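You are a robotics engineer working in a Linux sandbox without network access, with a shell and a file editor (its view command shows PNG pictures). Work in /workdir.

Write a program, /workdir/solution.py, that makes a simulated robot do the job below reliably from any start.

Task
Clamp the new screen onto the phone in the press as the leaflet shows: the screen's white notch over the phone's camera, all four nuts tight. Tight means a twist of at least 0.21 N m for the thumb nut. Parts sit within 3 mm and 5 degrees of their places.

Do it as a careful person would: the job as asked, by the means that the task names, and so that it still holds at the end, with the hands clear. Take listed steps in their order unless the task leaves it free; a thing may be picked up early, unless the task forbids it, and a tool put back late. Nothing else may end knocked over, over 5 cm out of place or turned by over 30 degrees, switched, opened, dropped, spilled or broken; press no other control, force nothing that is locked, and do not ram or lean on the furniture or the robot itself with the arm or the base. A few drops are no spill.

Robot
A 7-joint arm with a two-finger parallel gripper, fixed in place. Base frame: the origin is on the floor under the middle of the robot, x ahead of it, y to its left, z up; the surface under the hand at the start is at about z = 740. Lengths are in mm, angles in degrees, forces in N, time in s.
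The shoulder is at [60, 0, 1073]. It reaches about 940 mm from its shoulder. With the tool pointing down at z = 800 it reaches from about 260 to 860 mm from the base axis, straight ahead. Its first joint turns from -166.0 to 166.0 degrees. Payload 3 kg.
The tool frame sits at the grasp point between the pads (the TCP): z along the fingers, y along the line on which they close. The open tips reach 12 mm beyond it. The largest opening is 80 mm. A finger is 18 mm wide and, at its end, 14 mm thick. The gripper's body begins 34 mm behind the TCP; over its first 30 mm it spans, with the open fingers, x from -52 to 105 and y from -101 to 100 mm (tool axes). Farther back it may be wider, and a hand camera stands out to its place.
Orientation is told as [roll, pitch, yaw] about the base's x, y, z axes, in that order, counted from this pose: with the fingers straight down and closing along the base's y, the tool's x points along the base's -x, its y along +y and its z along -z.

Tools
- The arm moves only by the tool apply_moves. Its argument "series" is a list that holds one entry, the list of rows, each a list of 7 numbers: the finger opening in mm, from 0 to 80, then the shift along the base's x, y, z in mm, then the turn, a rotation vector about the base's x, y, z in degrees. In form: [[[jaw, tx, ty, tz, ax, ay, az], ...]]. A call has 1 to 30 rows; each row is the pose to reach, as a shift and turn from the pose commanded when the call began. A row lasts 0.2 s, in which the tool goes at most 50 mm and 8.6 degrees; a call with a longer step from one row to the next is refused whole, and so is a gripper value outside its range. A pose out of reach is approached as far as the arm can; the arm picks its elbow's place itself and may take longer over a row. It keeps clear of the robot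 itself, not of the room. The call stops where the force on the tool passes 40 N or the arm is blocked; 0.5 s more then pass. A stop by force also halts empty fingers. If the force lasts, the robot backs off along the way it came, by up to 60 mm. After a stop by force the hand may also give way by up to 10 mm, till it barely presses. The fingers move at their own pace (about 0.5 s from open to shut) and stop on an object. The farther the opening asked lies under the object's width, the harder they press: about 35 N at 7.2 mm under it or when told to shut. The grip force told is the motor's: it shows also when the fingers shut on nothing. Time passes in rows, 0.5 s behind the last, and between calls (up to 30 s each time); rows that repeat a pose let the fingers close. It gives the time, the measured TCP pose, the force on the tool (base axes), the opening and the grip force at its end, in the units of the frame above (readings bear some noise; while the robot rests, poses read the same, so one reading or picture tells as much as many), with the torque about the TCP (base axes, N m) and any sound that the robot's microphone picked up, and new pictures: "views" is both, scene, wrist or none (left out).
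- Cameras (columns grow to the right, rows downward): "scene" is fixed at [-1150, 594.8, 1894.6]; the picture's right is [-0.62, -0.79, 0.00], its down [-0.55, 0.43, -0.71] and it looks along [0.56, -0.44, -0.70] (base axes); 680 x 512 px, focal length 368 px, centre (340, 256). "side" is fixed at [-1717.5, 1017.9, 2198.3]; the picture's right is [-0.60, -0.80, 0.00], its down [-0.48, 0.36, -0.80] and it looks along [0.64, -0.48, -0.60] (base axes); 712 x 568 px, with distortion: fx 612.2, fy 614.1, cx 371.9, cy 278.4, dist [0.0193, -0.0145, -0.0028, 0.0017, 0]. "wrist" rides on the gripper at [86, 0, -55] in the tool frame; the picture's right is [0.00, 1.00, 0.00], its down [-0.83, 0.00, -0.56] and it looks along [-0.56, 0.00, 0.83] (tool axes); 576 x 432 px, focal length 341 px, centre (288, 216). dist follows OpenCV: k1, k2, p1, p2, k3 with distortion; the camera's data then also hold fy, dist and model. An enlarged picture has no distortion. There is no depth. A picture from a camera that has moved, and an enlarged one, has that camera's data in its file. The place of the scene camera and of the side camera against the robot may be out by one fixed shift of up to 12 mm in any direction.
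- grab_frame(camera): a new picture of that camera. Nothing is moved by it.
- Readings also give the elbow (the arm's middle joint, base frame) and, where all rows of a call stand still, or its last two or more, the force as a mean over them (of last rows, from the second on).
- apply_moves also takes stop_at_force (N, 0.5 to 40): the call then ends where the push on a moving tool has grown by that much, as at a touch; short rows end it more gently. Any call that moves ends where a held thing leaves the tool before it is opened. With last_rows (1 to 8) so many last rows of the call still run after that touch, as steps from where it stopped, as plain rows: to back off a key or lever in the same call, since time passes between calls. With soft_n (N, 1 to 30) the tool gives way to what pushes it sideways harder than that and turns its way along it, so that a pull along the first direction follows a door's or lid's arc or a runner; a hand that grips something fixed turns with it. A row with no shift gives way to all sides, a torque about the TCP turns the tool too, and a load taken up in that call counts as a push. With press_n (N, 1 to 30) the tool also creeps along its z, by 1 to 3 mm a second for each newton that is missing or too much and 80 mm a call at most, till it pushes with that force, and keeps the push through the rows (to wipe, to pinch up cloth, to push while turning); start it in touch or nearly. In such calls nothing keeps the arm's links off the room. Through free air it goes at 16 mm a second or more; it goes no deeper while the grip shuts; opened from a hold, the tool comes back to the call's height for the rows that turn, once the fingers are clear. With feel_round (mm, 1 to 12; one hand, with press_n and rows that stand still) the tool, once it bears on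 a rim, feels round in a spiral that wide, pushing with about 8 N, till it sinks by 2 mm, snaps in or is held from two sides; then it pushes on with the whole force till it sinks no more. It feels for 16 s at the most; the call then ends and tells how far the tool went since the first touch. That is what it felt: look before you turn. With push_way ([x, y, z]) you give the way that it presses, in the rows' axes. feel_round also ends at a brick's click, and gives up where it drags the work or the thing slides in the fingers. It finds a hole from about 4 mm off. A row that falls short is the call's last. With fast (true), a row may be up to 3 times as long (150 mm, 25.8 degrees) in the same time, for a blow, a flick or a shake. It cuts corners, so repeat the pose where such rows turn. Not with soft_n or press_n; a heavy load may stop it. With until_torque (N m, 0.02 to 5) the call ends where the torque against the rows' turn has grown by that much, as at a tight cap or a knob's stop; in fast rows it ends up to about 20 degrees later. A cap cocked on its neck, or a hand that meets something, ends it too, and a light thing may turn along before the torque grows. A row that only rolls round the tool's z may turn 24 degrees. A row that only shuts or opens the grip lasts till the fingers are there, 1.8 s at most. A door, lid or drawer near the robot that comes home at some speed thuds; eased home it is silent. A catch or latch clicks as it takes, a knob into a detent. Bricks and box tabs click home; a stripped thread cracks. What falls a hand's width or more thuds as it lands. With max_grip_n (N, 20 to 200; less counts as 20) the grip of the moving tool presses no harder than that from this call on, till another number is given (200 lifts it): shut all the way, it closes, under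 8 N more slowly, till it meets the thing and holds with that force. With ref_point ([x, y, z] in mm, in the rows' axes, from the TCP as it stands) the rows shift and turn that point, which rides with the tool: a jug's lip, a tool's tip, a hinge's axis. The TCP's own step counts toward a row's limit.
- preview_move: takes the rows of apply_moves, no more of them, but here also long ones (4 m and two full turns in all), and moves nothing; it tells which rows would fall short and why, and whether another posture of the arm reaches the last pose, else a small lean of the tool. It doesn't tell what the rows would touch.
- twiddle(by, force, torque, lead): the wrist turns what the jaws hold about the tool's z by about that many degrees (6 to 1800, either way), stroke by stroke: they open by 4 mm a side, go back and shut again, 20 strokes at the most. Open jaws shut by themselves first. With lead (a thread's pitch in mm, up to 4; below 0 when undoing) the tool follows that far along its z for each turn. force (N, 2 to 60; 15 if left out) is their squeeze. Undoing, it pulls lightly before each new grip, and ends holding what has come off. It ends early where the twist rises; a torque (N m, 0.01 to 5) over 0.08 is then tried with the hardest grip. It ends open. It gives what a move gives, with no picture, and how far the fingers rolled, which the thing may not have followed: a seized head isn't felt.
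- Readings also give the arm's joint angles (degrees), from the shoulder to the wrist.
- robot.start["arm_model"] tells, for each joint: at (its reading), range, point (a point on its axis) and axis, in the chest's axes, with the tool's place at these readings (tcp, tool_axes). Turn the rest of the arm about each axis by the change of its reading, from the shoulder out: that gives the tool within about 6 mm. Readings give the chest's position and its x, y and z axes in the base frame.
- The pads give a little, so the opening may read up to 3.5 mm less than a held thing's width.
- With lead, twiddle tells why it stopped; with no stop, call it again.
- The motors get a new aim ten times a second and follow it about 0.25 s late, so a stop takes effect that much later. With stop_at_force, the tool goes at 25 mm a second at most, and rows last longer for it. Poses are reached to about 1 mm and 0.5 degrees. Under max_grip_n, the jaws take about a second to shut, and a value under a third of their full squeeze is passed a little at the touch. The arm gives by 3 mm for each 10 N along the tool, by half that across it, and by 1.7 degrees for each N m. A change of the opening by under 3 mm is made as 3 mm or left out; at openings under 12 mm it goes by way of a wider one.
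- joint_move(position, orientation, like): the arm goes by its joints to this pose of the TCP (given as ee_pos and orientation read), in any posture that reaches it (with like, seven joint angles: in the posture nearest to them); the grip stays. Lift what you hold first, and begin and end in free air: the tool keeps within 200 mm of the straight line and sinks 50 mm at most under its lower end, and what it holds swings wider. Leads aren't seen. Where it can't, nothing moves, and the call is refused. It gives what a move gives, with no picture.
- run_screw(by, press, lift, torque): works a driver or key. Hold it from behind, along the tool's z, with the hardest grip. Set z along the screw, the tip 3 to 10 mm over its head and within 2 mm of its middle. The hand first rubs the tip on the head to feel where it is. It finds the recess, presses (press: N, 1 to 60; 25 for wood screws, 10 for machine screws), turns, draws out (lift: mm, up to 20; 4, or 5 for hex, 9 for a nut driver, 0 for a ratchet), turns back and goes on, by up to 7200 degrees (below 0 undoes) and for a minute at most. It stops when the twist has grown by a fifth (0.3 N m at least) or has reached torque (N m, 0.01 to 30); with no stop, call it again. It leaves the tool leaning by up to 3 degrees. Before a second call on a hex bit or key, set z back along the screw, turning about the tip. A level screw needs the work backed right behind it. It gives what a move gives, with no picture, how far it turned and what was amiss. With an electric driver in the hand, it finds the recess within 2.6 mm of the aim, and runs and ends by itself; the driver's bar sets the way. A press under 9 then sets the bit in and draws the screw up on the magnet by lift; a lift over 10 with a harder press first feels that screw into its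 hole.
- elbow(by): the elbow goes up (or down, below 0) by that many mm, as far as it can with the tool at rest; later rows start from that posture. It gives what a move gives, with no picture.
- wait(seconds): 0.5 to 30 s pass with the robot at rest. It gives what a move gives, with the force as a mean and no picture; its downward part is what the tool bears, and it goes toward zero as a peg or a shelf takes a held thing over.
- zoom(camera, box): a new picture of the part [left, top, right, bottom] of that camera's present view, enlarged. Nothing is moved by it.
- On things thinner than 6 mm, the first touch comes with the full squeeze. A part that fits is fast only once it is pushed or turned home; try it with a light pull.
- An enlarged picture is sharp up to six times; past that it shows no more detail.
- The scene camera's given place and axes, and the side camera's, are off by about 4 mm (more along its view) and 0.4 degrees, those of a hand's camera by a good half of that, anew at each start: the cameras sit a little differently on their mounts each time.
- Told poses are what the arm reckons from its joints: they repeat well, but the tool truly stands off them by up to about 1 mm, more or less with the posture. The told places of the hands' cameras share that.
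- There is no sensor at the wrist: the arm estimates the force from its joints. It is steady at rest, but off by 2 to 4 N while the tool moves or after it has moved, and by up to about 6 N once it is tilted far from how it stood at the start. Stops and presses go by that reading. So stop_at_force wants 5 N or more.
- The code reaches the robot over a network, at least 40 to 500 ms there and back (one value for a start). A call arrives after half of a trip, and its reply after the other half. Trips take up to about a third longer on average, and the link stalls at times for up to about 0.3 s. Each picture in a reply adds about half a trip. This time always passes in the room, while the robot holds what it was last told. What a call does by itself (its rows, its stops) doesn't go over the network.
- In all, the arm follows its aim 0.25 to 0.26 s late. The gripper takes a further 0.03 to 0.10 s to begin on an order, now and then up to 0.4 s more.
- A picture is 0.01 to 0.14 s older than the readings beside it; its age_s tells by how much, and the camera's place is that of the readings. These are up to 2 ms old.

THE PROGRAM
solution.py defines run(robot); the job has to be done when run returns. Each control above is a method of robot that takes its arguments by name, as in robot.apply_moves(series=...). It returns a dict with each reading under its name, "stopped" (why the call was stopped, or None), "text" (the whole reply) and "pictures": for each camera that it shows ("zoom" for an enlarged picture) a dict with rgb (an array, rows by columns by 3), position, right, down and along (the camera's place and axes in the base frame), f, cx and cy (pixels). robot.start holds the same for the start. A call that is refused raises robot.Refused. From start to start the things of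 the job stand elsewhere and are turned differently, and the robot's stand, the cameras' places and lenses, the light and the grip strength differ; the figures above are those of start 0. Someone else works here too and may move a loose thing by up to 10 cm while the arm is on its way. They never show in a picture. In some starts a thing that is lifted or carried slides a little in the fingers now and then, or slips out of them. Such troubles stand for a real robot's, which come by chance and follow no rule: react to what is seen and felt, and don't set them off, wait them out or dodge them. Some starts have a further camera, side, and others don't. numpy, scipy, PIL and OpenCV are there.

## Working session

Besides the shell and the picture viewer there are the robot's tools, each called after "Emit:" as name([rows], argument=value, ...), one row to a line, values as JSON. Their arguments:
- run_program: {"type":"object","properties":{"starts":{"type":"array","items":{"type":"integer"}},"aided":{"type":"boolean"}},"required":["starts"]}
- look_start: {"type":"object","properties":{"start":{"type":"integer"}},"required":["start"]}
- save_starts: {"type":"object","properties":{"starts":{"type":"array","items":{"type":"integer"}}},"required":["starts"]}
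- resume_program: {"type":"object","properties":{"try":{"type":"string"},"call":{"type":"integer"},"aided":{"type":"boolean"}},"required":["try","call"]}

Start 0 reads:
t: 0.0
ee_pos: [434.3, 169.1, 1076.3]
orientation: [-0.1, 0.0, 0.1]
force: [0.0, 0.0, 0.0]
torque: [0.0, 0.0, 0.0]
gripper_width: 80.0
grasp_force: 0.1
joint angles: [23.9, -24.1, 0.4, 142.7, 0.1, 61.4, 24.2]
elbow: [11.1, -20.9, 1395.0]
chest position: [0.1, 0.2, 1073.0]
chest axes: [[1.0, 0.0, 0.0], [0.0, 1.0, 0.0], [0.0, 0.0, 1.0]]
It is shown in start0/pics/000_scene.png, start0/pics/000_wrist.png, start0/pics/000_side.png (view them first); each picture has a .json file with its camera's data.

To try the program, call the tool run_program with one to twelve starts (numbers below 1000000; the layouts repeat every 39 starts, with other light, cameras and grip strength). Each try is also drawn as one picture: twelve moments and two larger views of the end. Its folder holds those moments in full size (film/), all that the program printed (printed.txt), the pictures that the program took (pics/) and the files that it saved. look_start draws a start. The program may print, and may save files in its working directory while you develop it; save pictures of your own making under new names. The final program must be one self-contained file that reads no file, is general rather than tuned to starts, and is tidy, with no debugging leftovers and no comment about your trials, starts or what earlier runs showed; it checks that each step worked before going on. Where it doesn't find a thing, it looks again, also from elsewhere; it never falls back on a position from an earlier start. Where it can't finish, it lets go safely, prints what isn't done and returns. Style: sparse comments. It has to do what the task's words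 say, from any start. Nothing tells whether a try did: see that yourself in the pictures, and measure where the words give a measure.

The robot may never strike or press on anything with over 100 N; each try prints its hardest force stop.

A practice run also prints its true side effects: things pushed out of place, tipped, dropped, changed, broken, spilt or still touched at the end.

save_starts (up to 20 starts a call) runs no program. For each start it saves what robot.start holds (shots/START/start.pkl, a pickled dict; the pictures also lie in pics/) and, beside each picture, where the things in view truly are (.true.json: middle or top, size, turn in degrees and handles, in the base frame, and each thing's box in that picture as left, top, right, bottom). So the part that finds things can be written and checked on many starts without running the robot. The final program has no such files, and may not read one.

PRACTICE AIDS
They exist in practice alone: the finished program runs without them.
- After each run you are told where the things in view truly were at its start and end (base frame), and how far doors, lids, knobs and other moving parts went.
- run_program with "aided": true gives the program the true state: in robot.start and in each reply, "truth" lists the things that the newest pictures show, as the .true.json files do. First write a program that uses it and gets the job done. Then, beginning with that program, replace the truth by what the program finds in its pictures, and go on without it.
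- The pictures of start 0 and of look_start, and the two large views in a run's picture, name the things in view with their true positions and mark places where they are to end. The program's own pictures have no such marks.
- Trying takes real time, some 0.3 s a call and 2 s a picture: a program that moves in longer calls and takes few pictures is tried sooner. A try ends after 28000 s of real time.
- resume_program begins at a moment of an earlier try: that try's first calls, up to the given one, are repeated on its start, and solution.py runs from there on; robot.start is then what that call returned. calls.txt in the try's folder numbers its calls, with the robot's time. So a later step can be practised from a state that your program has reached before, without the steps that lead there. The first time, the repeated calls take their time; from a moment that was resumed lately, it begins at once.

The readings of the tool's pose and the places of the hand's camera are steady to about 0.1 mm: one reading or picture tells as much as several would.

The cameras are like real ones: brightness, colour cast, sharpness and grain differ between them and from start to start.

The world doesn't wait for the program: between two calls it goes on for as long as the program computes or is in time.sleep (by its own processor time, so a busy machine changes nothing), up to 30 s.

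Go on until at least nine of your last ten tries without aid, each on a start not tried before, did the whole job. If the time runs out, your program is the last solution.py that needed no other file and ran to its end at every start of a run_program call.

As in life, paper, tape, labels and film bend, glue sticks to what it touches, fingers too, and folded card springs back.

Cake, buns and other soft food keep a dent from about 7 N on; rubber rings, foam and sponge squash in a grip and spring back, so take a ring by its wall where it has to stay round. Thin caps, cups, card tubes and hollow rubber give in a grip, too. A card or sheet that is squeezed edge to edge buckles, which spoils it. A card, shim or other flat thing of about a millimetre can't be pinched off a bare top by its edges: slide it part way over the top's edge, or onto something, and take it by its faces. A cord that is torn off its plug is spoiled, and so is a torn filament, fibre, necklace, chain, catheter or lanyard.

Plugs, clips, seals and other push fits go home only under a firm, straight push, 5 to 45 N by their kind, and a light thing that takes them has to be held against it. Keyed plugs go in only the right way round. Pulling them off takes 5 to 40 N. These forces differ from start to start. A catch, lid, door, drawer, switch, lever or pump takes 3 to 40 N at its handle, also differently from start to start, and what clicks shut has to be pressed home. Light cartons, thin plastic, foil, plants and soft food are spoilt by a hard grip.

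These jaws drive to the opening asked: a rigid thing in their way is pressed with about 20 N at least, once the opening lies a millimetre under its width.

```bash
cd /workdir; ls -laR . | head -50; cat start0/pics/*.json; nproc; python3 -V; pip list 2>/dev/null | head -50
```

```text
.:
total 16
drwxr-xr-x  4 agent agent 4096 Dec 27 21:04 .
drwxr-xr-x 22 root  root  4096 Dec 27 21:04 ..
drwxr-xr-x  2 agent agent 4096 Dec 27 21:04 pics
drwxr-xr-x  3 agent agent 4096 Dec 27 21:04 start0

./pics:
total 8
drwxr-xr-x 2 agent agent 4096 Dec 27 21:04 .
drwxr-xr-x 4 agent agent 4096 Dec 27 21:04 ..

./start0:
total 12
drwxr-xr-x 3 agent agent 4096 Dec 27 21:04 .
drwxr-xr-x 4 agent agent 4096 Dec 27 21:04 ..
drwxr-xr-x 2 agent agent 4096 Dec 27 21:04 pics

./start0/pics:
total 1508
drwxr-xr-x 2 agent agent   4096 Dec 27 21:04 .
drwxr-xr-x 3 agent agent   4096 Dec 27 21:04 ..
-rw-r--r-- 1 agent agent    198 Jan  1  1970 000_scene.json
-rw-r--r-- 1 agent agent 610199 Jan  1  1970 000_scene.png
-rw-r--r-- 1 agent agent    278 Jan  1  1970 000_side.json
-rw-r--r-- 1 agent agent 610037 Jan  1  1970 000_side.png
-rw-r--r-- 1 agent agent    189 Jan  1  1970 000_wrist.json
-rw-r--r-- 1 agent agent 300611 Jan  1  1970 000_wrist.png
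{"position": [-1150.0, 594.8, 1894.6], "right": [-0.6156, -0.788, 0.0], "down": [-0.5531, 0.4321, -0.7123], "along": [0.5613, -0.4385, -0.7018], "f": 368.2, "cx": 340.0, "cy": 256.0, "age_s": 0.101}{"position": [-1717.5, 1017.9, 2198.3], "right": [-0.6007, -0.7994, 0.0], "down": [-0.4773, 0.3587, -0.8022], "along": [0.6413, -0.4819, -0.597], "f": 612.2, "cx": 371.9, "cy": 278.4, "fy": 614.1, "dist": [0.0193, -0.0145, -0.0028, 0.0017, 0], "model": "radial", "age_s": 0.112}{"position": [349.5, 168.4, 1132.2], "right": [0.0004, 1.0, 0.0], "down": [0.8271, -0.0003, 0.562], "along": [0.562, -0.0002, -0.8271], "f": 341.0, "cx": 288.0, "cy": 216.0, "age_s": 0.127}2
Python 3.13.15
```

View /workdir/start0/pics/000_scene.png

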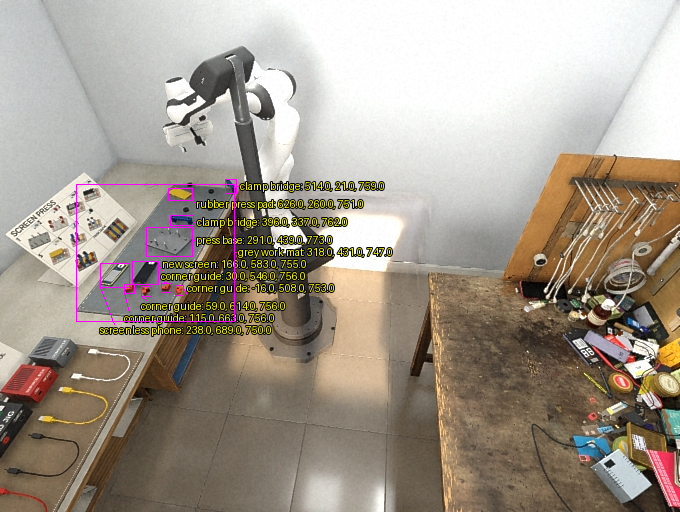

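View /workdir/start0/pics/000_wrist.png

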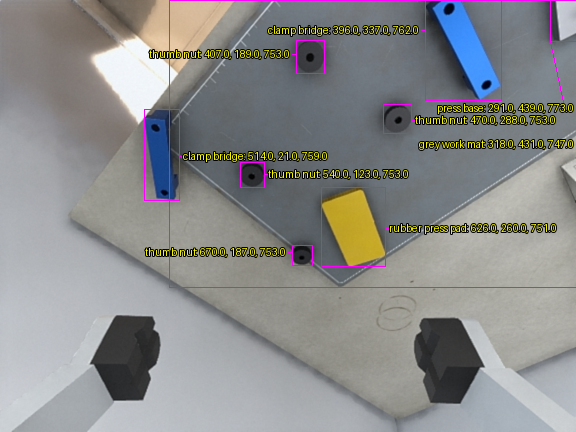

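View /workdir/start0/pics/000_side.png

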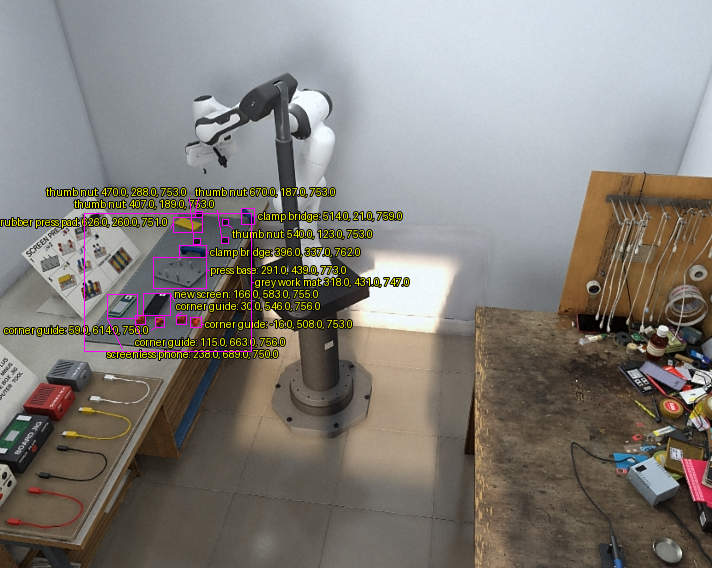

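Emit:
save_starts(starts=[0,1,2,3,4,5,6,7,8,9,10,11,12,13,14,15,16,17,18,19])

```text
shots/0: start.pkl, pics/000_scene.true.json, pics/000_wrist.true.json, pics/000_side.true.json
shots/1: start.pkl, pics/000_scene.true.json, pics/000_wrist.true.json, pics/000_side.true.json
shots/2: start.pkl, pics/000_scene.true.json, pics/000_wrist.true.json, pics/000_side.true.json
shots/3: start.pkl, pics/000_scene.true.json, pics/000_wrist.true.json, pics/000_side.true.json
shots/4: start.pkl, pics/000_scene.true.json, pics/000_wrist.true.json, pics/000_side.true.json
shots/5: start.pkl, pics/000_scene.true.json, pics/000_wrist.true.json, pics/000_side.true.json
shots/6: start.pkl, pics/000_scene.true.json, pics/000_wrist.true.json, pics/000_side.true.json
shots/7: start.pkl, pics/000_scene.true.json, pics/000_wrist.true.json, pics/000_side.true.json
shots/8: start.pkl, pics/000_scene.true.json, pics/000_wrist.true.json, pics/000_side.true.json
shots/9: start.pkl, pics/000_scene.true.json, pics/000_wrist.true.json, pics/000_side.true.json
shots/10: start.pkl, pics/000_scene.true.json, pics/000_wrist.true.json, pics/000_side.true.json
shots/11: start.pkl, pics/000_scene.true.json, pics/000_wrist.true.json, pics/000_side.true.json
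shots/12: start.pkl, pics/000_scene.true.json, pics/000_wrist.true.json, pics/000_side.true.json
shots/13: start.pkl, pics/000_scene.true.json, pics/000_wrist.true.json, pics/000_side.true.json
shots/14: start.pkl, pics/000_scene.true.json, pics/000_wrist.true.json, pics/000_side.true.json
shots/15: start.pkl, pics/000_scene.true.json, pics/000_wrist.true.json, pics/000_side.true.json
shots/16: start.pkl, pics/000_scene.true.json, pics/000_wrist.true.json, pics/000_side.true.json
shots/17: start.pkl, pics/000_scene.true.json, pics/000_wrist.true.json, pics/000_side.true.json
shots/18: start.pkl, pics/000_scene.true.json, pics/000_wrist.true.json, pics/000_side.true.json
shots/19: start.pkl, pics/000_scene.true.json, pics/000_wrist.true.json, pics/000_side.true.json
```

```bash
cd /workdir; python3 -c "
import numpy, scipy, cv2, PIL
print(numpy.__version__, scipy.__version__, cv2.__version__, PIL.__version__)
try:
    import matplotlib; print(matplotlib.__version__)
except Exception as e: print(e)
"; free -g; df -h /workdir
```

```text
2.3.5 1.16.1 4.12.0 12.3.0
No module named 'matplotlib'
               total        used        free      shared  buff/cache   available
Mem:               3           0           3           0           0           3
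Swap:              0           0           0
Filesystem      Size  Used Avail Use% Mounted on
/dev/vda        252G  1.4G   80G   2% /
```

Emit:
save_starts(starts=[20,21,22,23,24,25])

```text
shots/20: start.pkl, pics/000_scene.true.json, pics/000_wrist.true.json, pics/000_side.true.json
shots/21: start.pkl, pics/000_scene.true.json, pics/000_wrist.true.json, pics/000_side.true.json
shots/22: start.pkl, pics/000_scene.true.json, pics/000_wrist.true.json, pics/000_side.true.json
shots/23: start.pkl, pics/000_scene.true.json, pics/000_wrist.true.json, pics/000_side.true.json
shots/24: start.pkl, pics/000_scene.true.json, pics/000_wrist.true.json, pics/000_side.true.json
shots/25: start.pkl, pics/000_scene.true.json, pics/000_wrist.true.json, pics/000_side.true.json
```

```bash
cd /workdir; ls shots/0/pics; cat shots/0/pics/000_scene.true.json; echo; cat shots/0/pics/000_wrist.true.json; python3 -c "
import pickle
s=pickle.load(open('shots/0/start.pkl','rb'))
for k,v in s.items():
    if k=='pictures':
        for c,p in v.items(): print(c,{a:(b if a!='rgb' else b.shape) for a,b in p.items()})
    else: print(k,':',v)
"
```

```text
000_scene.json
000_scene.png
000_scene.true.json
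000_side.json
000_side.png
000_side.true.json
000_wrist.json
000_wrist.png
000_wrist.true.json
{"time_s": 0.0, "things": [{"name": "press base", "centre": [291.0, 439.0, 773.0], "size": [170.0, 110.0, 54.0], "yaw": -151.0, "tilt": 0, "foot_top_z": [746.0, 800.0], "box": [146, 227, 192, 256]}, {"name": "corner guide", "centre": [30.0, 546.0, 756.0], "size": [26.0, 26.0, 20.0], "yaw": 138.0, "tilt": 0, "foot_top_z": [746.0, 766.0], "box": [161, 283, 171, 292]}, {"name": "corner guide", "centre": [59.0, 614.0, 756.0], "size": [26.0, 26.0, 20.0], "yaw": -9.0, "tilt": 0, "foot_top_z": [746.0, 766.0], "box": [141, 286, 151, 296]}, {"name": "corner guide", "centre": [115.0, 663.0, 756.0], "size": [26.0, 26.0, 20.0], "yaw": 156.0, "tilt": 0, "foot_top_z": [746.0, 766.0], "box": [124, 284, 134, 293]}, {"name": "corner guide", "centre": [-16.0, 508.0, 753.0], "size": [26.0, 26.0, 20.0], "yaw": 1.0, "tilt": 27, "foot_top_z": [736.0, 771.0], "box": [175, 285, 183, 295]}, {"name": "screenless phone", "centre": [238.0, 689.0, 750.0], "size": [120.0, 56.0, 9.0], "yaw": -50.0, "tilt": 0, "foot_top_z": [746.0, 755.0], "box": [100, 263, 129, 287]}, {"name": "new screen", "centre": [166.0, 583.0, 755.0], "size": [118.0, 54.0, 2.0], "yaw": -45.0, "tilt": 0, "foot_top_z": [754.0, 756.0], "box": [132, 261, 158, 284]}, {"name": "rubber press pad", "centre": [626.0, 260.0, 751.0], "size": [120.0, 56.0, 10.0], "yaw": -156.0, "tilt": 0, "foot_top_z": [746.0, 756.0], "box": [168, 188, 192, 200]}, {"name": "clamp bridge", "centre": [396.0, 337.0, 762.0], "size": [22.0, 104.0, 32.0], "yaw": 130.0, "tilt": 0, "foot_top_z": [746.0, 778.0], "box": [170, 215, 193, 225]}, {"name": "clamp bridge", "centre": [514.0, 21.0, 759.0], "size": [22.0, 104.0, 32.0], "yaw": -96.0, "tilt": 4, "foot_top_z": [740.0, 779.0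], "box": [225, 179, 236, 193]}, {"name": "thumb nut", "centre": [540.0, 123.0, 753.0], "size": [28.0, 28.0, 15.0], "yaw": 91.0, "tilt": 0, "foot_top_z": [746.0, 761.0]}, {"name": "thumb nut", "centre": [407.0, 189.0, 753.0], "size": [28.0, 28.0, 15.0], "yaw": 40.0, "tilt": 0, "foot_top_z": [746.0, 761.0]}, {"name": "thumb nut", "centre": [670.0, 187.0, 753.0], "size": [28.0, 28.0, 15.0], "yaw": 55.0, "tilt": 0, "foot_top_z": [746.0, 761.0]}, {"name": "thumb nut", "centre": [470.0, 288.0, 753.0], "size": [28.0, 28.0, 15.0], "yaw": -86.0, "tilt": 0, "foot_top_z": [746.0, 761.0]}, {"name": "grey work mat", "centre": [318.0, 431.0, 747.0], "size": [858.0, 349.0, 14.0], "yaw": -45.0, "tilt": 0, "foot_top_z": [740.0, 754.0], "box": [76, 184, 234, 321]}]}
{"time_s": 0.0, "things": [{"name": "press base", "centre": [291.0, 439.0, 773.0], "size": [170.0, 110.0, 54.0], "yaw": -151.0, "tilt": 0, "foot_top_z": [746.0, 800.0], "box": [550, 0, 576, 41]}, {"name": "corner guide", "centre": [30.0, 546.0, 756.0], "size": [26.0, 26.0, 20.0], "yaw": 138.0, "tilt": 0, "foot_top_z": [746.0, 766.0]}, {"name": "corner guide", "centre": [59.0, 614.0, 756.0], "size": [26.0, 26.0, 20.0], "yaw": -9.0, "tilt": 0, "foot_top_z": [746.0, 766.0]}, {"name": "corner guide", "centre": [115.0, 663.0, 756.0], "size": [26.0, 26.0, 20.0], "yaw": 156.0, "tilt": 0, "foot_top_z": [746.0, 766.0]}, {"name": "corner guide", "centre": [-16.0, 508.0, 753.0], "size": [26.0, 26.0, 20.0], "yaw": 1.0, "tilt": 27, "foot_top_z": [736.0, 771.0]}, {"name": "screenless phone", "centre": [238.0, 689.0, 750.0], "size": [120.0, 56.0, 9.0], "yaw": -50.0, "tilt": 0, "foot_top_z": [746.0, 755.0]}, {"name": "new screen", "centre": [166.0, 583.0, 755.0], "size": [118.0, 54.0, 2.0], "yaw": -45.0, "tilt": 0, "foot_top_z": [754.0, 756.0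]}, {"name": "rubber press pad", "centre": [626.0, 260.0, 751.0], "size": [120.0, 56.0, 10.0], "yaw": -156.0, "tilt": 0, "foot_top_z": [746.0, 756.0], "box": [321, 187, 385, 266]}, {"name": "clamp bridge", "centre": [396.0, 337.0, 762.0], "size": [22.0, 104.0, 32.0], "yaw": 130.0, "tilt": 0, "foot_top_z": [746.0, 778.0], "box": [425, 0, 501, 100]}, {"name": "clamp bridge", "centre": [514.0, 21.0, 759.0], "size": [22.0, 104.0, 32.0], "yaw": -96.0, "tilt": 4, "foot_top_z": [740.0, 779.0], "box": [144, 109, 179, 200]}, {"name": "thumb nut", "centre": [540.0, 123.0, 753.0], "size": [28.0, 28.0, 15.0], "yaw": 91.0, "tilt": 0, "foot_top_z": [746.0, 761.0], "box": [240, 162, 264, 187]}, {"name": "thumb nut", "centre": [407.0, 189.0, 753.0], "size": [28.0, 28.0, 15.0], "yaw": 40.0, "tilt": 0, "foot_top_z": [746.0, 761.0], "box": [296, 40, 324, 73]}, {"name": "thumb nut", "centre": [670.0, 187.0, 753.0], "size": [28.0, 28.0, 15.0], "yaw": 55.0, "tilt": 0, "foot_top_z": [746.0, 761.0], "box": [292, 245, 312, 265]}, {"name": "thumb nut", "centre": [470.0, 288.0, 753.0], "size": [28.0, 28.0, 15.0], "yaw": -86.0, "tilt": 0, "foot_top_z": [746.0, 761.0], "box": [383, 104, 411, 133]}, {"name": "grey work mat", "centre": [318.0, 431.0, 747.0], "size": [858.0, 349.0, 14.0], "yaw": -45.0, "tilt": 0, "foot_top_z": [740.0, 754.0], "box": [169, 0, 576, 287]}]}stopped : None
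text : t: 0.0
ee_pos: [434.3, 169.1, 1076.3]
orientation: [-0.1, 0.0, 0.1]
force: [0.0, 0.0, 0.0]
torque: [0.0, 0.0, 0.0]
gripper_width: 80.0
grasp_force: 0.1
joint angles: [23.9, -24.1, 0.4, 142.7, 0.1, 61.4, 24.2]
elbow: [11.1, -20.9, 1395.0]
chest position: [0.1, 0.2, 1073.0]
chest axes: [[1.0, 0.0, 0.0], [0.0, 1.0, 0.0], [0.0, 0.0, 1.0]]
t : 0.0
ee_pos : [434.3, 169.1, 1076.3]
orientation : [-0.1, 0.0, 0.1]
force : [0.0, 0.0, 0.0]
torque : [0.0, 0.0, 0.0]
gripper_width : 80.0
grasp_force : 0.1
joint angles : [23.9, -24.1, 0.4, 142.7, 0.1, 61.4, 24.2]
elbow : [11.1, -20.9, 1395.0]
chest position : [0.1, 0.2, 1073.0]
chest axes : [[1.0, 0.0, 0.0], [0.0, 1.0, 0.0], [0.0, 0.0, 1.0]]
scene {'position': array([-1150. ,   594.8,  1894.6]), 'right': array([-0.6156, -0.788 ,  0.    ]), 'down': array([-0.5531,  0.4321, -0.7123]), 'along': array([ 0.5613, -0.4385, -0.7018]), 'f': 368.2, 'cx': 340.0, 'cy': 256.0, 'age_s': 0.101, 'rgb': (512, 680, 3)}
wrist {'position': array([ 349.5,  168.4, 1132.2]), 'right': array([4.e-04, 1.e+00, 0.e+00]), 'down': array([ 8.271e-01, -3.000e-04,  5.620e-01]), 'along': array([ 5.620e-01, -2.000e-04, -8.271e-01]), 'f': 341.0, 'cx': 288.0, 'cy': 216.0, 'age_s': 0.127, 'rgb': (432, 576, 3)}
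side {'position': array([-1717.5,  1017.9,  2198.3]), 'right': array([-0.6007, -0.7994,  0.    ]), 'down': array([-0.4773,  0.3587, -0.8022]), 'along': array([ 0.6413, -0.4819, -0.597 ]), 'f': 612.2, 'cx': 371.9, 'cy': 278.4, 'fy': 614.1, 'dist': array([ 0.0193, -0.0145, -0.0028,  0.0017,  0.    ]), 'model': 'radial', 'age_s': 0.112, 'rgb': (568, 712, 3)}
arm_model : {'at': [23.93, -24.09, 0.36, 142.72, 0.11, 61.42, 24.15], 'range': [[-164.0, 164.0], [-99.0, 99.0], [-164.0, 164.0], [6.0, 174.0], [-164.0, 164.0], [-33.0, 179.0], [-209.0, 119.0]], 'point': [[60.0, 0.0, 0.0], [60.0, 0.0, 0.0], [-57.9, -52.3, 288.5], [10.7, -21.3, 322.2], [354.2, 133.2, 210.6], [354.2, 133.2, 210.6], [434.4, 169.2, 103.5]], 'axis': [[0.0, 0.0, 1.0], [-0.4056, 0.9141, 0.0], [-0.373, -0.1655, 0.9129], [-0.4109, 0.9117, -0.0026], [0.8007, 0.3595, -0.4791], [-0.41, 0.9121, -0.0009], [-0.0004, -0.0011, -1.0]], 'slides': [False, False, False, False, False, False, False], 'tcp': [434.4, 169.0, 3.5], 'tool_axes': [[-1.0, -0.001, 0.0004], [-0.001, 1.0, -0.0011], [-0.0004, -0.0011, -1.0]]}
```

Emit:
save_starts(starts=[26,27,28])

```text
shots/26: start.pkl, pics/000_scene.true.json, pics/000_wrist.true.json, pics/000_side.true.json
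shots/27: start.pkl, pics/000_scene.true.json, pics/000_wrist.true.json, pics/000_side.true.json
shots/28: start.pkl, pics/000_scene.true.json, pics/000_wrist.true.json, pics/000_side.true.json
```

```bash
cd /workdir; mkdir -p dev tmp; cat > dev/sum.py <<'E'
import pickle,json,glob,numpy as np
for i in range(29):
    s=pickle.load(open(f'shots/{i}/start.pkl','rb'))
    th={}
    for c in ['scene','wrist','side']:
        try: t=json.load(open(f'shots/{i}/pics/000_{c}.true.json'))
        except: continue
        for x in t['things']: th[(x['name'],tuple(x['centre']))]=x
    print('==',i,s['ee_pos'],s['orientation'],s['chest position'],s['joint angles'],list(s['pictures']), s['pictures']['scene']['position'],s['pictures']['wrist']['f'],s['pictures']['wrist']['rgb'].shape)
    for k,x in th.items():
        c=x['centre']
        print('   ',x['name'],c,x['size'],x['yaw'],x['tilt'],x['foot_top_z'],'r=%.0f'%np.hypot(c[0]-60,c[1]))
E
python3 dev/sum.py > tmp/sum.txt; head -150 tmp/sum.txt; grep == tmp/sum.txt
```

```text
== 0 [434.3, 169.1, 1076.3] [-0.1, 0.0, 0.1] [0.1, 0.2, 1073.0] [23.9, -24.1, 0.4, 142.7, 0.1, 61.4, 24.2] ['scene', 'wrist', 'side'] [-1150.    594.8  1894.6] 341.0 (432, 576, 3)
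    press base [291.0, 439.0, 773.0] [170.0, 110.0, 54.0] -151.0 0 [746.0, 800.0] r=496
    corner guide [30.0, 546.0, 756.0] [26.0, 26.0, 20.0] 138.0 0 [746.0, 766.0] r=547
    corner guide [59.0, 614.0, 756.0] [26.0, 26.0, 20.0] -9.0 0 [746.0, 766.0] r=614
    corner guide [115.0, 663.0, 756.0] [26.0, 26.0, 20.0] 156.0 0 [746.0, 766.0] r=665
    corner guide [-16.0, 508.0, 753.0] [26.0, 26.0, 20.0] 1.0 27 [736.0, 771.0] r=514
    screenless phone [238.0, 689.0, 750.0] [120.0, 56.0, 9.0] -50.0 0 [746.0, 755.0] r=712
    new screen [166.0, 583.0, 755.0] [118.0, 54.0, 2.0] -45.0 0 [754.0, 756.0] r=593
    rubber press pad [626.0, 260.0, 751.0] [120.0, 56.0, 10.0] -156.0 0 [746.0, 756.0] r=623
    clamp bridge [396.0, 337.0, 762.0] [22.0, 104.0, 32.0] 130.0 0 [746.0, 778.0] r=476
    clamp bridge [514.0, 21.0, 759.0] [22.0, 104.0, 32.0] -96.0 4 [740.0, 779.0] r=454
    thumb nut [540.0, 123.0, 753.0] [28.0, 28.0, 15.0] 91.0 0 [746.0, 761.0] r=496
    thumb nut [407.0, 189.0, 753.0] [28.0, 28.0, 15.0] 40.0 0 [746.0, 761.0] r=395
    thumb nut [670.0, 187.0, 753.0] [28.0, 28.0, 15.0] 55.0 0 [746.0, 761.0] r=638
    thumb nut [470.0, 288.0, 753.0] [28.0, 28.0, 15.0] -86.0 0 [746.0, 761.0] r=501
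    grey work mat [318.0, 431.0, 747.0] [858.0, 349.0, 14.0] -45.0 0 [740.0, 754.0] r=502
== 1 [492.8, 191.7, 1036.5] [0.0, 0.0, 0.0] [-0.1, 0.1, 1073.0] [23.9, -10.3, 0.0, 135.7, 0.0, 54.6, 23.9] ['scene', 'wrist', 'side'] [-1230.4   779.3  1647.4] 341.0 (432, 576, 3)
    press base [390.0, 535.0, 773.0] [170.0, 110.0, 54.0] -98.0 0 [746.0, 800.0] r=629
    corner guide [133.0, 589.0, 756.0] [26.0, 26.0, 20.0] -152.0 0 [746.0, 766.0] r=594
    corner guide [91.0, 726.0, 756.0] [26.0, 26.0, 20.0] -156.0 0 [746.0, 766.0] r=727
    corner guide [206.0, 799.0, 756.0] [26.0, 26.0, 20.0] 68.0 0 [746.0, 766.0] r=812
    corner guide [67.0, 778.0, 756.0] [26.0, 26.0, 20.0] -127.0 0 [746.0, 766.0] r=778
    screenless phone [311.0, 728.0, 750.0] [120.0, 56.0, 9.0] -41.0 0 [746.0, 755.0] r=770
    new screen [237.0, 654.0, 755.0] [118.0, 54.0, 2.0] -45.0 0 [754.0, 756.0] r=678
    rubber press pad [615.0, 424.0, 751.0] [120.0, 56.0, 10.0] -48.0 0 [746.0, 756.0] r=698
    clamp bridge [264.0, 456.0, 762.0] [22.0, 104.0, 32.0] 48.0 0 [746.0, 778.0] r=500
    clamp bridge [625.0, 245.0, 762.0] [22.0, 104.0, 32.0] 42.0 0 [746.0, 778.0] r=616
    thumb nut [502.0, 192.0, 753.0] [28.0, 28.0, 15.0] 157.0 0 [746.0, 761.0] r=482
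    thumb nut [559.0, 223.0, 753.0] [28.0, 28.0, 15.0] -169.0 0 [746.0, 761.0] r=547
    thumb nut [728.0, 279.0, 753.0] [28.0, 28.0, 15.0] 59.0 0 [746.0, 761.0] r=724
    thumb nut [563.0, 139.0, 753.0] [28.0, 28.0, 15.0] 125.0 0 [746.0, 761.0] r=522
    grey work mat [389.0, 502.0, 747.0] [858.0, 349.0, 14.0] -45.0 0 [740.0, 754.0] r=600
== 2 [151.9, 436.9, 1045.3] [0.0, 0.0, 0.0] [0.0, -0.1, 1073.0] [78.1, -15.7, 0.0, 139.8, 0.0, 55.8, 78.1] ['scene', 'wrist', 'side'] [-1301.2   692.   1714.1] 341.0 (432, 576, 3)
    press base [416.0, 499.0, 773.0] [170.0, 110.0, 54.0] 169.0 0 [746.0, 800.0] r=613
    corner guide [242.0, 679.0, 756.0] [26.0, 26.0, 20.0] 128.0 0 [746.0, 766.0] r=703
    corner guide [-4.0, 737.0, 756.0] [26.0, 26.0, 20.0] 24.0 0 [746.0, 766.0] r=740
    corner guide [133.0, 532.0, 756.0] [26.0, 26.0, 20.0] 142.0 0 [746.0, 766.0] r=537
    corner guide [46.0, 757.0, 756.0] [26.0, 26.0, 20.0] 148.0 0 [746.0, 766.0] r=757
    screenless phone [186.0, 790.0, 750.0] [120.0, 56.0, 9.0] 57.0 0 [746.0, 755.0] r=800
    new screen [166.0, 654.0, 755.0] [118.0, 54.0, 2.0] -45.0 0 [754.0, 756.0] r=663
    rubber press pad [631.0, 242.0, 751.0] [120.0, 56.0, 10.0] -139.0 0 [746.0, 756.0] r=620
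    clamp bridge [234.0, 378.0, 762.0] [22.0, 104.0, 32.0] 39.0 0 [746.0, 778.0] r=416
    clamp bridge [395.0, 250.0, 762.0] [22.0, 104.0, 32.0] -153.0 0 [746.0, 778.0] r=418
    thumb nut [515.0, 404.0, 753.0] [28.0, 28.0, 15.0] 36.0 0 [746.0, 761.0] r=608
    thumb nut [547.0, 354.0, 753.0] [28.0, 28.0, 15.0] -20.0 0 [746.0, 761.0] r=602
    thumb nut [518.0, 103.0, 753.0] [28.0, 28.0, 15.0] -169.0 0 [746.0, 761.0] r=469
    thumb nut [618.0, 339.0, 753.0] [28.0, 28.0, 15.0] 100.0 0 [746.0, 761.0] r=653
    grey work mat [318.0, 502.0, 747.0] [858.0, 349.0, 14.0] -45.0 0 [740.0, 754.0] r=564
== 3 [465.7, 135.9, 1047.9] [0.0, 0.0, 0.0] [0.1, 0.1, 1073.1] [17.8, -19.1, 0.7, 142.7, 0.3, 56.4, 18.3] ['scene', 'wrist', 'side'] [-504.9 1382.8 1686. ] 341.0 (432, 576, 3)
    press base [469.0, 23.0, 773.0] [170.0, 110.0, 54.0] -89.0 0 [746.0, 800.0] r=410
    corner guide [310.0, 310.0, 756.0] [26.0, 26.0, 20.0] -65.0 0 [746.0, 766.0] r=398
    corner guide [405.0, 404.0, 756.0] [26.0, 26.0, 20.0] -175.0 0 [746.0, 766.0] r=531
    corner guide [441.0, 484.0, 756.0] [26.0, 26.0, 20.0] 85.0 0 [746.0, 766.0] r=616
    corner guide [350.0, 159.0, 756.0] [26.0, 26.0, 20.0] -16.0 0 [746.0, 766.0] r=331
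    screenless phone [597.0, 74.0, 750.0] [120.0, 56.0, 9.0] -84.0 0 [746.0, 755.0] r=542
    new screen [480.0, 278.0, 755.0] [118.0, 54.0, 2.0] -90.0 0 [754.0, 756.0] r=504
    rubber press pad [367.0, -161.0, 751.0] [120.0, 56.0, 10.0] -110.0 0 [746.0, 756.0] r=347
    clamp bridge [322.0, -30.0, 762.0] [22.0, 104.0, 32.0] -23.0 0 [746.0, 778.0] r=264
    clamp bridge [503.0, -196.0, 762.0] [22.0, 104.0, 32.0] 4.0 0 [746.0, 778.0] r=484
    thumb nut [414.0, -337.0, 753.0] [28.0, 28.0, 15.0] -90.0 0 [746.0, 761.0] r=489
    thumb nut [550.0, -271.0, 753.0] [28.0, 28.0, 15.0] 36.0 0 [746.0, 761.0] r=560
    thumb nut [575.0, -323.0, 753.0] [28.0, 28.0, 15.0] -10.0 0 [746.0, 761.0] r=608
    thumb nut [389.0, -261.0, 753.0] [28.0, 28.0, 15.0] -68.0 0 [746.0, 761.0] r=420
    grey work mat [481.0, 63.0, 747.0] [858.0, 349.0, 14.0] -90.0 0 [740.0, 754.0] r=426
    screen press leaflet [803.0, 110.0, 873.0] [420.0, 193.0, 265.0] -93.0 0 [740.0, 1005.0] r=751
== 4 [135.8, 379.9, 1075.9] [0.0, 0.0, 0.0] [-0.1, -0.0, 1073.2] [78.3, -28.6, 0.3, 146.5, 0.2, 62.0, 78.5] ['scene', 'wrist', 'side'] [-1249.2   549.4  1883.1] 341.0 (432, 576, 3)
    press base [308.0, 515.0, 773.0] [170.0, 110.0, 54.0] 152.0 0 [746.0, 800.0] r=572
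    corner guide [-79.0, 628.0, 756.0] [26.0, 26.0, 20.0] -53.0 0 [746.0, 766.0] r=643
    corner guide [49.0, 660.0, 756.0] [26.0, 26.0, 20.0] -42.0 0 [746.0, 766.0] r=660
    corner guide [89.0, 720.0, 756.0] [26.0, 26.0, 20.0] -34.0 0 [746.0, 766.0] r=721
    corner guide [7.0, 709.0, 756.0] [26.0, 26.0, 20.0] -19.0 0 [746.0, 766.0] r=711
    screenless phone [205.0, 693.0, 750.0] [120.0, 56.0, 9.0] -41.0 0 [746.0, 755.0] r=708
    new screen [131.0, 619.0, 755.0] [118.0, 54.0, 2.0] -45.0 0 [754.0, 756.0] r=623
    rubber press pad [593.0, 349.0, 751.0] [120.0, 56.0, 10.0] 93.0 0 [746.0, 756.0] r=637
    clamp bridge [243.0, 334.0, 762.0] [22.0, 104.0, 32.0] -11.0 0 [746.0, 778.0] r=381
    clamp bridge [633.0, 241.0, 762.0] [22.0, 104.0, 32.0] -29.0 0 [746.0, 778.0] r=622
    thumb nut [499.0, 83.0, 753.0] [28.0, 28.0, 15.0] -159.0 0 [746.0, 761.0] r=447
    thumb nut [512.0, 178.0, 753.0] [28.0, 28.0, 15.0] -7.0 0 [746.0, 761.0] r=486
    thumb nut [542.0, 259.0, 753.0] [28.0, 28.0, 15.0] 104.0 0 [746.0, 761.0] r=547
    thumb nut [431.0, 169.0, 753.0] [28.0, 28.0, 15.0] -39.0 0 [746.0, 761.0] r=408
    grey work mat [283.0, 467.0, 747.0] [858.0, 349.0, 14.0] -45.0 0 [740.0, 754.0] r=518
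== 5 [408.7, 382.6, 1010.2] [0.0, 0.0, 0.0] [0.0, -0.0, 1073.2] [47.3, -1.0, 0.4, 129.3, 0.0, 51.7, 47.7] ['scene', 'wrist', 'side'] [-1562.3   123.   2142.2] 341.0 (432, 576, 3)
    press base [420.0, 526.0, 773.0] [170.0, 110.0, 54.0] -144.0 0 [746.0, 800.0] r=637
    corner guide [273.0, 484.0, 756.0] [26.0, 26.0, 20.0] 22.0 0 [746.0, 766.0] r=529
    corner guide [253.0, 534.0, 756.0] [26.0, 26.0, 20.0] 81.0 0 [746.0, 766.0] r=568
    corner guide [311.0, 430.0, 756.0] [26.0, 26.0, 20.0] 51.0 0 [746.0, 766.0] r=498
    corner guide [196.0, 521.0, 756.0] [26.0, 26.0, 20.0] 5.0 0 [746.0, 766.0] r=538
    screenless phone [262.0, 779.0, 750.0] [120.0, 56.0, 9.0] -141.0 0 [746.0, 755.0] r=805
    new screen [237.0, 654.0, 755.0] [118.0, 54.0, 2.0] -45.0 0 [754.0, 756.0] r=678
    rubber press pad [592.0, 429.0, 751.0] [120.0, 56.0, 10.0] 128.0 0 [746.0, 756.0] r=683
    clamp bridge [449.0, 347.0, 762.0] [22.0, 104.0, 32.0] -108.0 0 [746.0, 778.0] r=521
    clamp bridge [578.0, 279.0, 762.0] [22.0, 104.0, 32.0] -99.0 0 [746.0, 778.0] r=588
    thumb nut [661.0, 319.0, 753.0] [28.0, 28.0, 15.0] -172.0 0 [746.0, 761.0] r=680
    thumb nut [710.0, 372.0, 753.0] [28.0, 28.0, 15.0] -109.0 0 [746.0, 761.0] r=749
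    thumb nut [566.0, 152.0, 753.0] [28.0, 28.0, 15.0] 51.0 0 [746.0, 761.0] r=528
    thumb nut [713.0, 263.0, 753.0] [28.0, 28.0, 15.0] -109.0 0 [746.0, 761.0] r=704
    grey work mat [389.0, 502.0, 747.0] [858.0, 349.0, 14.0] -45.0 0 [740.0, 754.0] r=600
    screen press leaflet [661.0, 697.0, 873.0] [420.0, 193.0, 265.0] -42.0 0 [740.0, 1005.0] r=920
== 6 [414.7, 54.2, 1067.6] [-0.1, -0.1, 0.0] [-0.1, 0.1, 1073.0] [7.3, -33.9, 1.3, 151.8, 0.7, 62.0, 8.1] ['scene', 'wrist', 'side'] [-1372.    300.7  1819.9] 341.0 (432, 576, 3)
    press base [367.0, 563.0, 773.0] [170.0, 110.0, 54.0] 117.0 0 [746.0, 800.0] r=641
    corner guide [106.0, 658.0, 756.0] [26.0, 26.0, 20.0] 133.0 0 [746.0, 766.0] r=660
    corner guide [150.0, 639.0, 756.0] [26.0, 26.0, 20.0] 111.0 0 [746.0, 766.0] r=645
    corner guide [184.0, 475.0, 756.0] [26.0, 26.0, 20.0] 73.0 0 [746.0, 766.0] r=491
    corner guide [164.0, 557.0, 756.0] [26.0, 26.0, 20.0] -54.0 0 [746.0, 766.0] r=567
    screenless phone [259.0, 792.0, 750.0] [120.0, 56.0, 9.0] -48.0 0 [746.0, 755.0] r=817
    new screen [216.0, 676.0, 755.0] [118.0, 54.0, 2.0] -45.0 0 [754.0, 756.0] r=694
    rubber press pad [649.0, 397.0, 751.0] [120.0, 56.0, 10.0] -2.0 0 [746.0, 756.0] r=710
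    clamp bridge [420.0, 353.0, 762.0] [22.0, 104.0, 32.0] 164.0 0 [746.0, 778.0] r=504
    clamp bridge [558.0, 326.0, 762.0] [22.0, 104.0, 32.0] 26.0 0 [746.0, 778.0] r=595
    thumb nut [445.0, 240.0, 753.0] [28.0, 28.0, 15.0] -154.0 0 [746.0, 761.0] r=454
    thumb nut [684.0, 280.0, 753.0] [28.0, 28.0, 15.0] -77.0 0 [746.0, 761.0] r=684
    thumb nut [568.0, 156.0, 753.0] [28.0, 28.0, 15.0] -127.0 0 [746.0, 761.0] r=531
    thumb nut [512.0, 265.0, 753.0] [28.0, 28.0, 15.0] -57.0 0 [746.0, 761.0] r=524
== 7 [321.6, 439.9, 1088.5] [0.0, 0.0, 0.0] [-0.0, 0.1, 1072.9] [59.1, -6.8, 0.2, 123.9, 0.0, 63.0, 59.2] ['scene', 'wrist', 'side'] [-1300.4   531.3  1822.5] 341.0 (432, 576, 3)
    press base [341.0, 484.0, 773.0] [170.0, 110.0, 54.0] -43.0 0 [746.0, 800.0] r=560
    corner guide [130.0, 819.0, 756.0] [26.0, 26.0, 20.0] 134.0 0 [746.0, 766.0] r=822
    corner guide [191.0, 542.0, 756.0] [26.0, 26.0, 20.0] -119.0 0 [746.0, 766.0] r=558
    corner guide [138.0, 758.0, 756.0] [26.0, 26.0, 20.0] -142.0 0 [746.0, 766.0] r=762
    corner guide [77.0, 737.0, 756.0] [26.0, 26.0, 20.0] -110.0 0 [746.0, 766.0] r=737
    screenless phone [362.0, 717.0, 750.0] [120.0, 56.0, 9.0] 144.0 0 [746.0, 755.0] r=778
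    new screen [202.0, 689.0, 755.0] [118.0, 54.0, 2.0] -45.0 0 [754.0, 756.0] r=703
    rubber press pad [580.0, 460.0, 751.0] [120.0, 56.0, 10.0] -48.0 0 [746.0, 756.0] r=694
    clamp bridge [238.0, 412.0, 762.0] [22.0, 104.0, 32.0] -131.0 0 [746.0, 778.0] r=449
    clamp bridge [511.0, 403.0, 762.0] [22.0, 104.0, 32.0] 28.0 0 [746.0, 778.0] r=605
    thumb nut [549.0, 176.0, 753.0] [28.0, 28.0, 15.0] -83.0 0 [746.0, 761.0] r=520
    thumb nut [392.0, 291.0, 753.0] [28.0, 28.0, 15.0] 76.0 0 [746.0, 761.0] r=441
    thumb nut [639.0, 385.0, 753.0] [28.0, 28.0, 15.0] -138.0 0 [746.0, 761.0] r=695
    thumb nut [588.0, 230.0, 753.0] [28.0, 28.0, 15.0] 46.0 0 [746.0, 761.0] r=576
    grey work mat [354.0, 537.0, 747.0] [858.0, 349.0, 14.0] -45.0 0 [740.0, 754.0] r=612
== 8 [187.4, 408.9, 1022.3] [0.0, 0.0, 0.0] [0.0, -0.1, 1073.1] [71.3, -17.1, 1.3, 144.8, 0.5, 52.2, 72.3] ['scene', 'wrist', 'side'] [-1310.2   612.7  1805.5] 341.0 (432, 576, 3)
    press base [257.0, 463.0, 773.0] [170.0, 110.0, 54.0] -18.0 0 [746.0, 800.0] r=503
    corner guide [-92.0, 695.0, 756.0] [26.0, 26.0, 20.0] 156.0 0 [746.0, 766.0] r=711
    corner guide [106.0, 351.0, 756.0] [26.0, 26.0, 20.0] 139.0 0 [746.0, 766.0] r=354
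    corner guide [1.0, 523.0, 756.0] [26.0, 26.0, 20.0] -51.0 0 [746.0, 766.0] r=526
    corner guide [-33.0, 564.0, 756.0] [26.0, 26.0, 20.0] -112.0 0 [746.0, 766.0] r=572
    screenless phone [146.0, 663.0, 750.0] [120.0, 56.0, 9.0] -65.0 0 [746.0, 755.0] r=669
    new screen [95.0, 583.0, 755.0] [118.0, 54.0, 2.0] -45.0 0 [754.0, 756.0] r=584
    rubber press pad [474.0, 354.0, 751.0] [120.0, 56.0, 10.0] -48.0 0 [746.0, 756.0] r=545
    clamp bridge [226.0, 269.0, 762.0] [22.0, 104.0, 32.0] 62.0 0 [746.0, 778.0] r=316
    clamp bridge [433.0, 171.0, 762.0] [22.0, 104.0, 32.0] 30.0 0 [746.0, 778.0] r=410
    thumb nut [553.0, 188.0, 753.0] [28.0, 28.0, 15.0] -59.0 0 [746.0, 761.0] r=528
    thumb nut [334.0, 156.0, 753.0] [28.0, 28.0, 15.0] -84.0 0 [746.0, 761.0] r=315
    thumb nut [450.0, 28.0, 753.0] [28.0, 28.0, 15.0] 177.0 0 [746.0, 761.0] r=391
    thumb nut [518.0, 266.0, 753.0] [28.0, 28.0, 15.0] 151.0 0 [746.0, 761.0] r=530
    grey work mat [247.0, 431.0, 747.0] [858.0, 349.0, 14.0] -45.0 0 [740.0, 754.0] r=470
    screen press leaflet [517.0, 627.0, 873.0] [420.0, 193.0, 265.0] -53.0 0 [740.0, 1005.0] r=776
== 9 [318.3, 432.9, 1066.4] [0.0, 0.0, 0.0] [0.1, 0.1, 1073.0] [58.8, -7.0, 0.3, 127.4, 0.0, 59.6, 59.1] ['scene', 'wrist', 'side'] [-1417.3   504.8  1773.3] 341.0 (432, 576, 3)
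    press base [320.0, 585.0, 773.0] [170.0, 110.0, 54.0] 15.0 0 [746.0, 800.0] r=640
    corner guide [-100.0, 775.0, 753.0] [26.0, 26.0, 20.0] -133.0 18 [740.0, 767.0] r=791
    corner guide [-40.0, 811.0, 756.0] [26.0, 26.0, 20.0] -178.0 0 [746.0, 766.0] r=817
== 0 [434.3, 169.1, 1076.3] [-0.1, 0.0, 0.1] [0.1, 0.2, 1073.0] [23.9, -24.1, 0.4, 142.7, 0.1, 61.4, 24.2] ['scene', 'wrist', 'side'] [-1150.    594.8  1894.6] 341.0 (432, 576, 3)
== 1 [492.8, 191.7, 1036.5] [0.0, 0.0, 0.0] [-0.1, 0.1, 1073.0] [23.9, -10.3, 0.0, 135.7, 0.0, 54.6, 23.9] ['scene', 'wrist', 'side'] [-1230.4   779.3  1647.4] 341.0 (432, 576, 3)
== 2 [151.9, 436.9, 1045.3] [0.0, 0.0, 0.0] [0.0, -0.1, 1073.0] [78.1, -15.7, 0.0, 139.8, 0.0, 55.8, 78.1] ['scene', 'wrist', 'side'] [-1301.2   692.   1714.1] 341.0 (432, 576, 3)
== 3 [465.7, 135.9, 1047.9] [0.0, 0.0, 0.0] [0.1, 0.1, 1073.1] [17.8, -19.1, 0.7, 142.7, 0.3, 56.4, 18.3] ['scene', 'wrist', 'side'] [-504.9 1382.8 1686. ] 341.0 (432, 576, 3)
== 4 [135.8, 379.9, 1075.9] [0.0, 0.0, 0.0] [-0.1, -0.0, 1073.2] [78.3, -28.6, 0.3, 146.5, 0.2, 62.0, 78.5] ['scene', 'wrist', 'side'] [-1249.2   549.4  1883.1] 341.0 (432, 576, 3)
== 5 [408.7, 382.6, 1010.2] [0.0, 0.0, 0.0] [0.0, -0.0, 1073.2] [47.3, -1.0, 0.4, 129.3, 0.0, 51.7, 47.7] ['scene', 'wrist', 'side'] [-1562.3   123.   2142.2] 341.0 (432, 576, 3)
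== 6 [414.7, 54.2, 1067.6] [-0.1, -0.1, 0.0] [-0.1, 0.1, 1073.0] [7.3, -33.9, 1.3, 151.8, 0.7, 62.0, 8.1] ['scene', 'wrist', 'side'] [-1372.    300.7  1819.9] 341.0 (432, 576, 3)
== 7 [321.6, 439.9, 1088.5] [0.0, 0.0, 0.0] [-0.0, 0.1, 1072.9] [59.1, -6.8, 0.2, 123.9, 0.0, 63.0, 59.2] ['scene', 'wrist', 'side'] [-1300.4   531.3  1822.5] 341.0 (432, 576, 3)
== 8 [187.4, 408.9, 1022.3] [0.0, 0.0, 0.0] [0.0, -0.1, 1073.1] [71.3, -17.1, 1.3, 144.8, 0.5, 52.2, 72.3] ['scene', 'wrist', 'side'] [-1310.2   612.7  1805.5] 341.0 (432, 576, 3)
== 9 [318.3, 432.9, 1066.4] [0.0, 0.0, 0.0] [0.1, 0.1, 1073.0] [58.8, -7.0, 0.3, 127.4, 0.0, 59.6, 59.1] ['scene', 'wrist', 'side'] [-1417.3   504.8  1773.3] 341.0 (432, 576, 3)
== 10 [379.4, 165.0, 1092.4] [0.0, 0.0, 0.0] [-0.0, -0.2, 1072.9] [25.1, -34.9, 2.0, 148.7, 1.2, 66.1, 26.2] ['scene', 'wrist', 'side'] [-1217.4   286.5  1998.5] 341.0 (432, 576, 3)
== 11 [425.4, 268.6, 1055.5] [0.0, 0.0, 0.0] [0.0, 0.0, 1073.0] [35.0, -15.1, 1.3, 137.6, 0.4, 57.4, 36.0] ['scene', 'wrist', 'side'] [-1207.7   942.4  2130.1] 341.0 (432, 576, 3)
== 12 [154.1, 388.7, 1027.6] [0.0, 0.1, 0.0] [-0.2, -0.1, 1072.9] [74.7, -22.7, 1.6, 149.1, 0.8, 53.6, 75.7] ['scene', 'wrist', 'side'] [-1270.9   606.1  1715.4] 341.0 (432, 576, 3)
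== 13 [23.1, 437.2, 1063.9] [0.0, 0.0, 0.0] [0.2, 0.0, 1073.0] [59.5, -21.9, 33.3, 139.0, 13.7, 60.3, 84.0] ['scene', 'wrist', 'side'] [ -14.3 1106.6 1925. ] 341.0 (432, 576, 3)
== 14 [377.3, 304.8, 997.0] [0.0, 0.0, 0.0] [-0.0, 0.0, 1072.8] [43.0, -12.6, 0.9, 144.6, 0.3, 48.1, 43.6] ['scene', 'wrist', 'side'] [-1040.4   587.   1996.4] 341.0 (432, 576, 3)
== 15 [428.4, 145.8, 1029.2] [0.0, 0.0, 0.0] [0.1, -0.0, 1073.0] [19.4, -23.6, 2.1, 149.7, 1.0, 53.9, 20.8] ['scene', 'wrist', 'side'] [  28.9 1139.1 2043.2] 341.0 (432, 576, 3)
== 16 [423.2, 106.0, 1039.5] [0.0, -0.1, 0.0] [-0.0, 0.0, 1073.1] [15.1, -28.0, 1.1, 151.7, 0.6, 56.2, 15.8] ['scene', 'wrist', 'side'] [-826.   827.  2038.4] 341.0 (432, 576, 3)
== 17 [477.1, -86.4, 1009.9] [0.0, 0.0, 0.0] [0.1, 0.1, 1073.0] [-0.3, -16.6, -11.3, 146.1, -4.2, 50.3, -8.5] ['scene', 'wrist', 'side'] [-392.1 1188.1 1998.6] 341.0 (432, 576, 3)
== 18 [-28.1, 487.6, 1051.6] [0.0, 0.0, 0.1] [0.1, -0.1, 1073.0] [56.7, -10.3, 42.2, 130.3, 8.2, 57.8, 94.0] ['scene', 'wrist', 'side'] [ 210.9  907.8 2050.5] 341.0 (432, 576, 3)
== 19 [445.8, -154.9, 1082.8] [0.0, 0.0, 0.0] [-0.2, 0.0, 1073.0] [-15.8, -23.6, -5.6, 141.3, -2.5, 62.3, -19.8] ['scene', 'wrist', 'side'] [-634.7 1313.  1941. ] 341.0 (432, 576, 3)
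== 20 [163.2, 497.6, 1072.4] [0.0, 0.0, 0.0] [0.0, -0.0, 1073.0] [77.5, -6.7, 0.8, 126.2, 0.1, 60.6, 78.2] ['scene', 'wrist', 'side'] [-1160.7   486.6  1895.9] 341.0 (432, 576, 3)
== 21 [423.9, 235.3, 995.6] [-0.1, 0.1, -0.1] [0.0, -0.1, 1073.1] [32.2, -13.6, 0.7, 145.8, 0.2, 47.9, 32.8] ['scene', 'wrist', 'side'] [-1673.2   480.7  2000.8] 341.0 (432, 576, 3)
== 22 [210.4, 364.5, 994.9] [0.0, 0.0, 0.0] [-0.1, 0.2, 1072.8] [66.3, -20.6, 1.3, 152.7, 0.6, 48.0, 67.2] ['scene', 'wrist', 'side'] [-1371.   1126.8  1899.8] 341.0 (432, 576, 3)
== 23 [386.8, 154.6, 1040.8] [0.0, 0.1, -0.1] [-0.2, -0.1, 1072.9] [23.9, -31.3, 1.4, 154.0, 0.9, 57.5, 24.7] ['scene', 'wrist', 'side'] [-1039.7   783.3  1837.3] 341.0 (432, 576, 3)
== 24 [47.8, 400.2, 1050.3] [0.0, 0.0, 0.0] [-0.1, 0.0, 1073.1] [66.6, -26.7, 24.0, 146.8, 12.4, 58.5, 81.7] ['scene', 'wrist', 'side'] [ 207.  957. 2034.] 341.0 (432, 576, 3)
== 25 [-93.5, 476.5, 1065.1] [0.1, 0.0, 0.0] [-0.0, -0.0, 1072.8] [66.8, -10.0, 39.7, 128.2, 7.3, 59.6, 102.3] ['scene', 'wrist', 'side'] [-1332.9   583.7  1794.3] 341.0 (432, 576, 3)
== 26 [482.5, -93.1, 1040.5] [0.0, 0.0, 0.0] [0.0, -0.1, 1072.9] [-6.0, -17.9, -6.3, 142.6, -2.3, 55.2, -10.7] ['scene', 'wrist', 'side'] [-587.6 1465.8 2173. ] 341.0 (432, 576, 3)
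== 27 [348.4, -160.7, 1036.4] [0.0, 0.0, 0.0] [0.1, 0.0, 1073.0] [-27.0, -37.8, -2.1, 159.2, -1.5, 58.6, -27.9] ['scene', 'wrist', 'side'] [-166.7 1551.4 2189.6] 341.0 (432, 576, 3)
== 28 [466.1, 33.1, 1015.8] [0.0, 0.1, 0.1] [-0.1, -0.0, 1073.0] [4.4, -20.2, 0.3, 148.8, 0.1, 51.5, 4.5] ['scene', 'wrist', 'side'] [-854.   710.9 2000.2] 341.0 (432, 576, 3)
```

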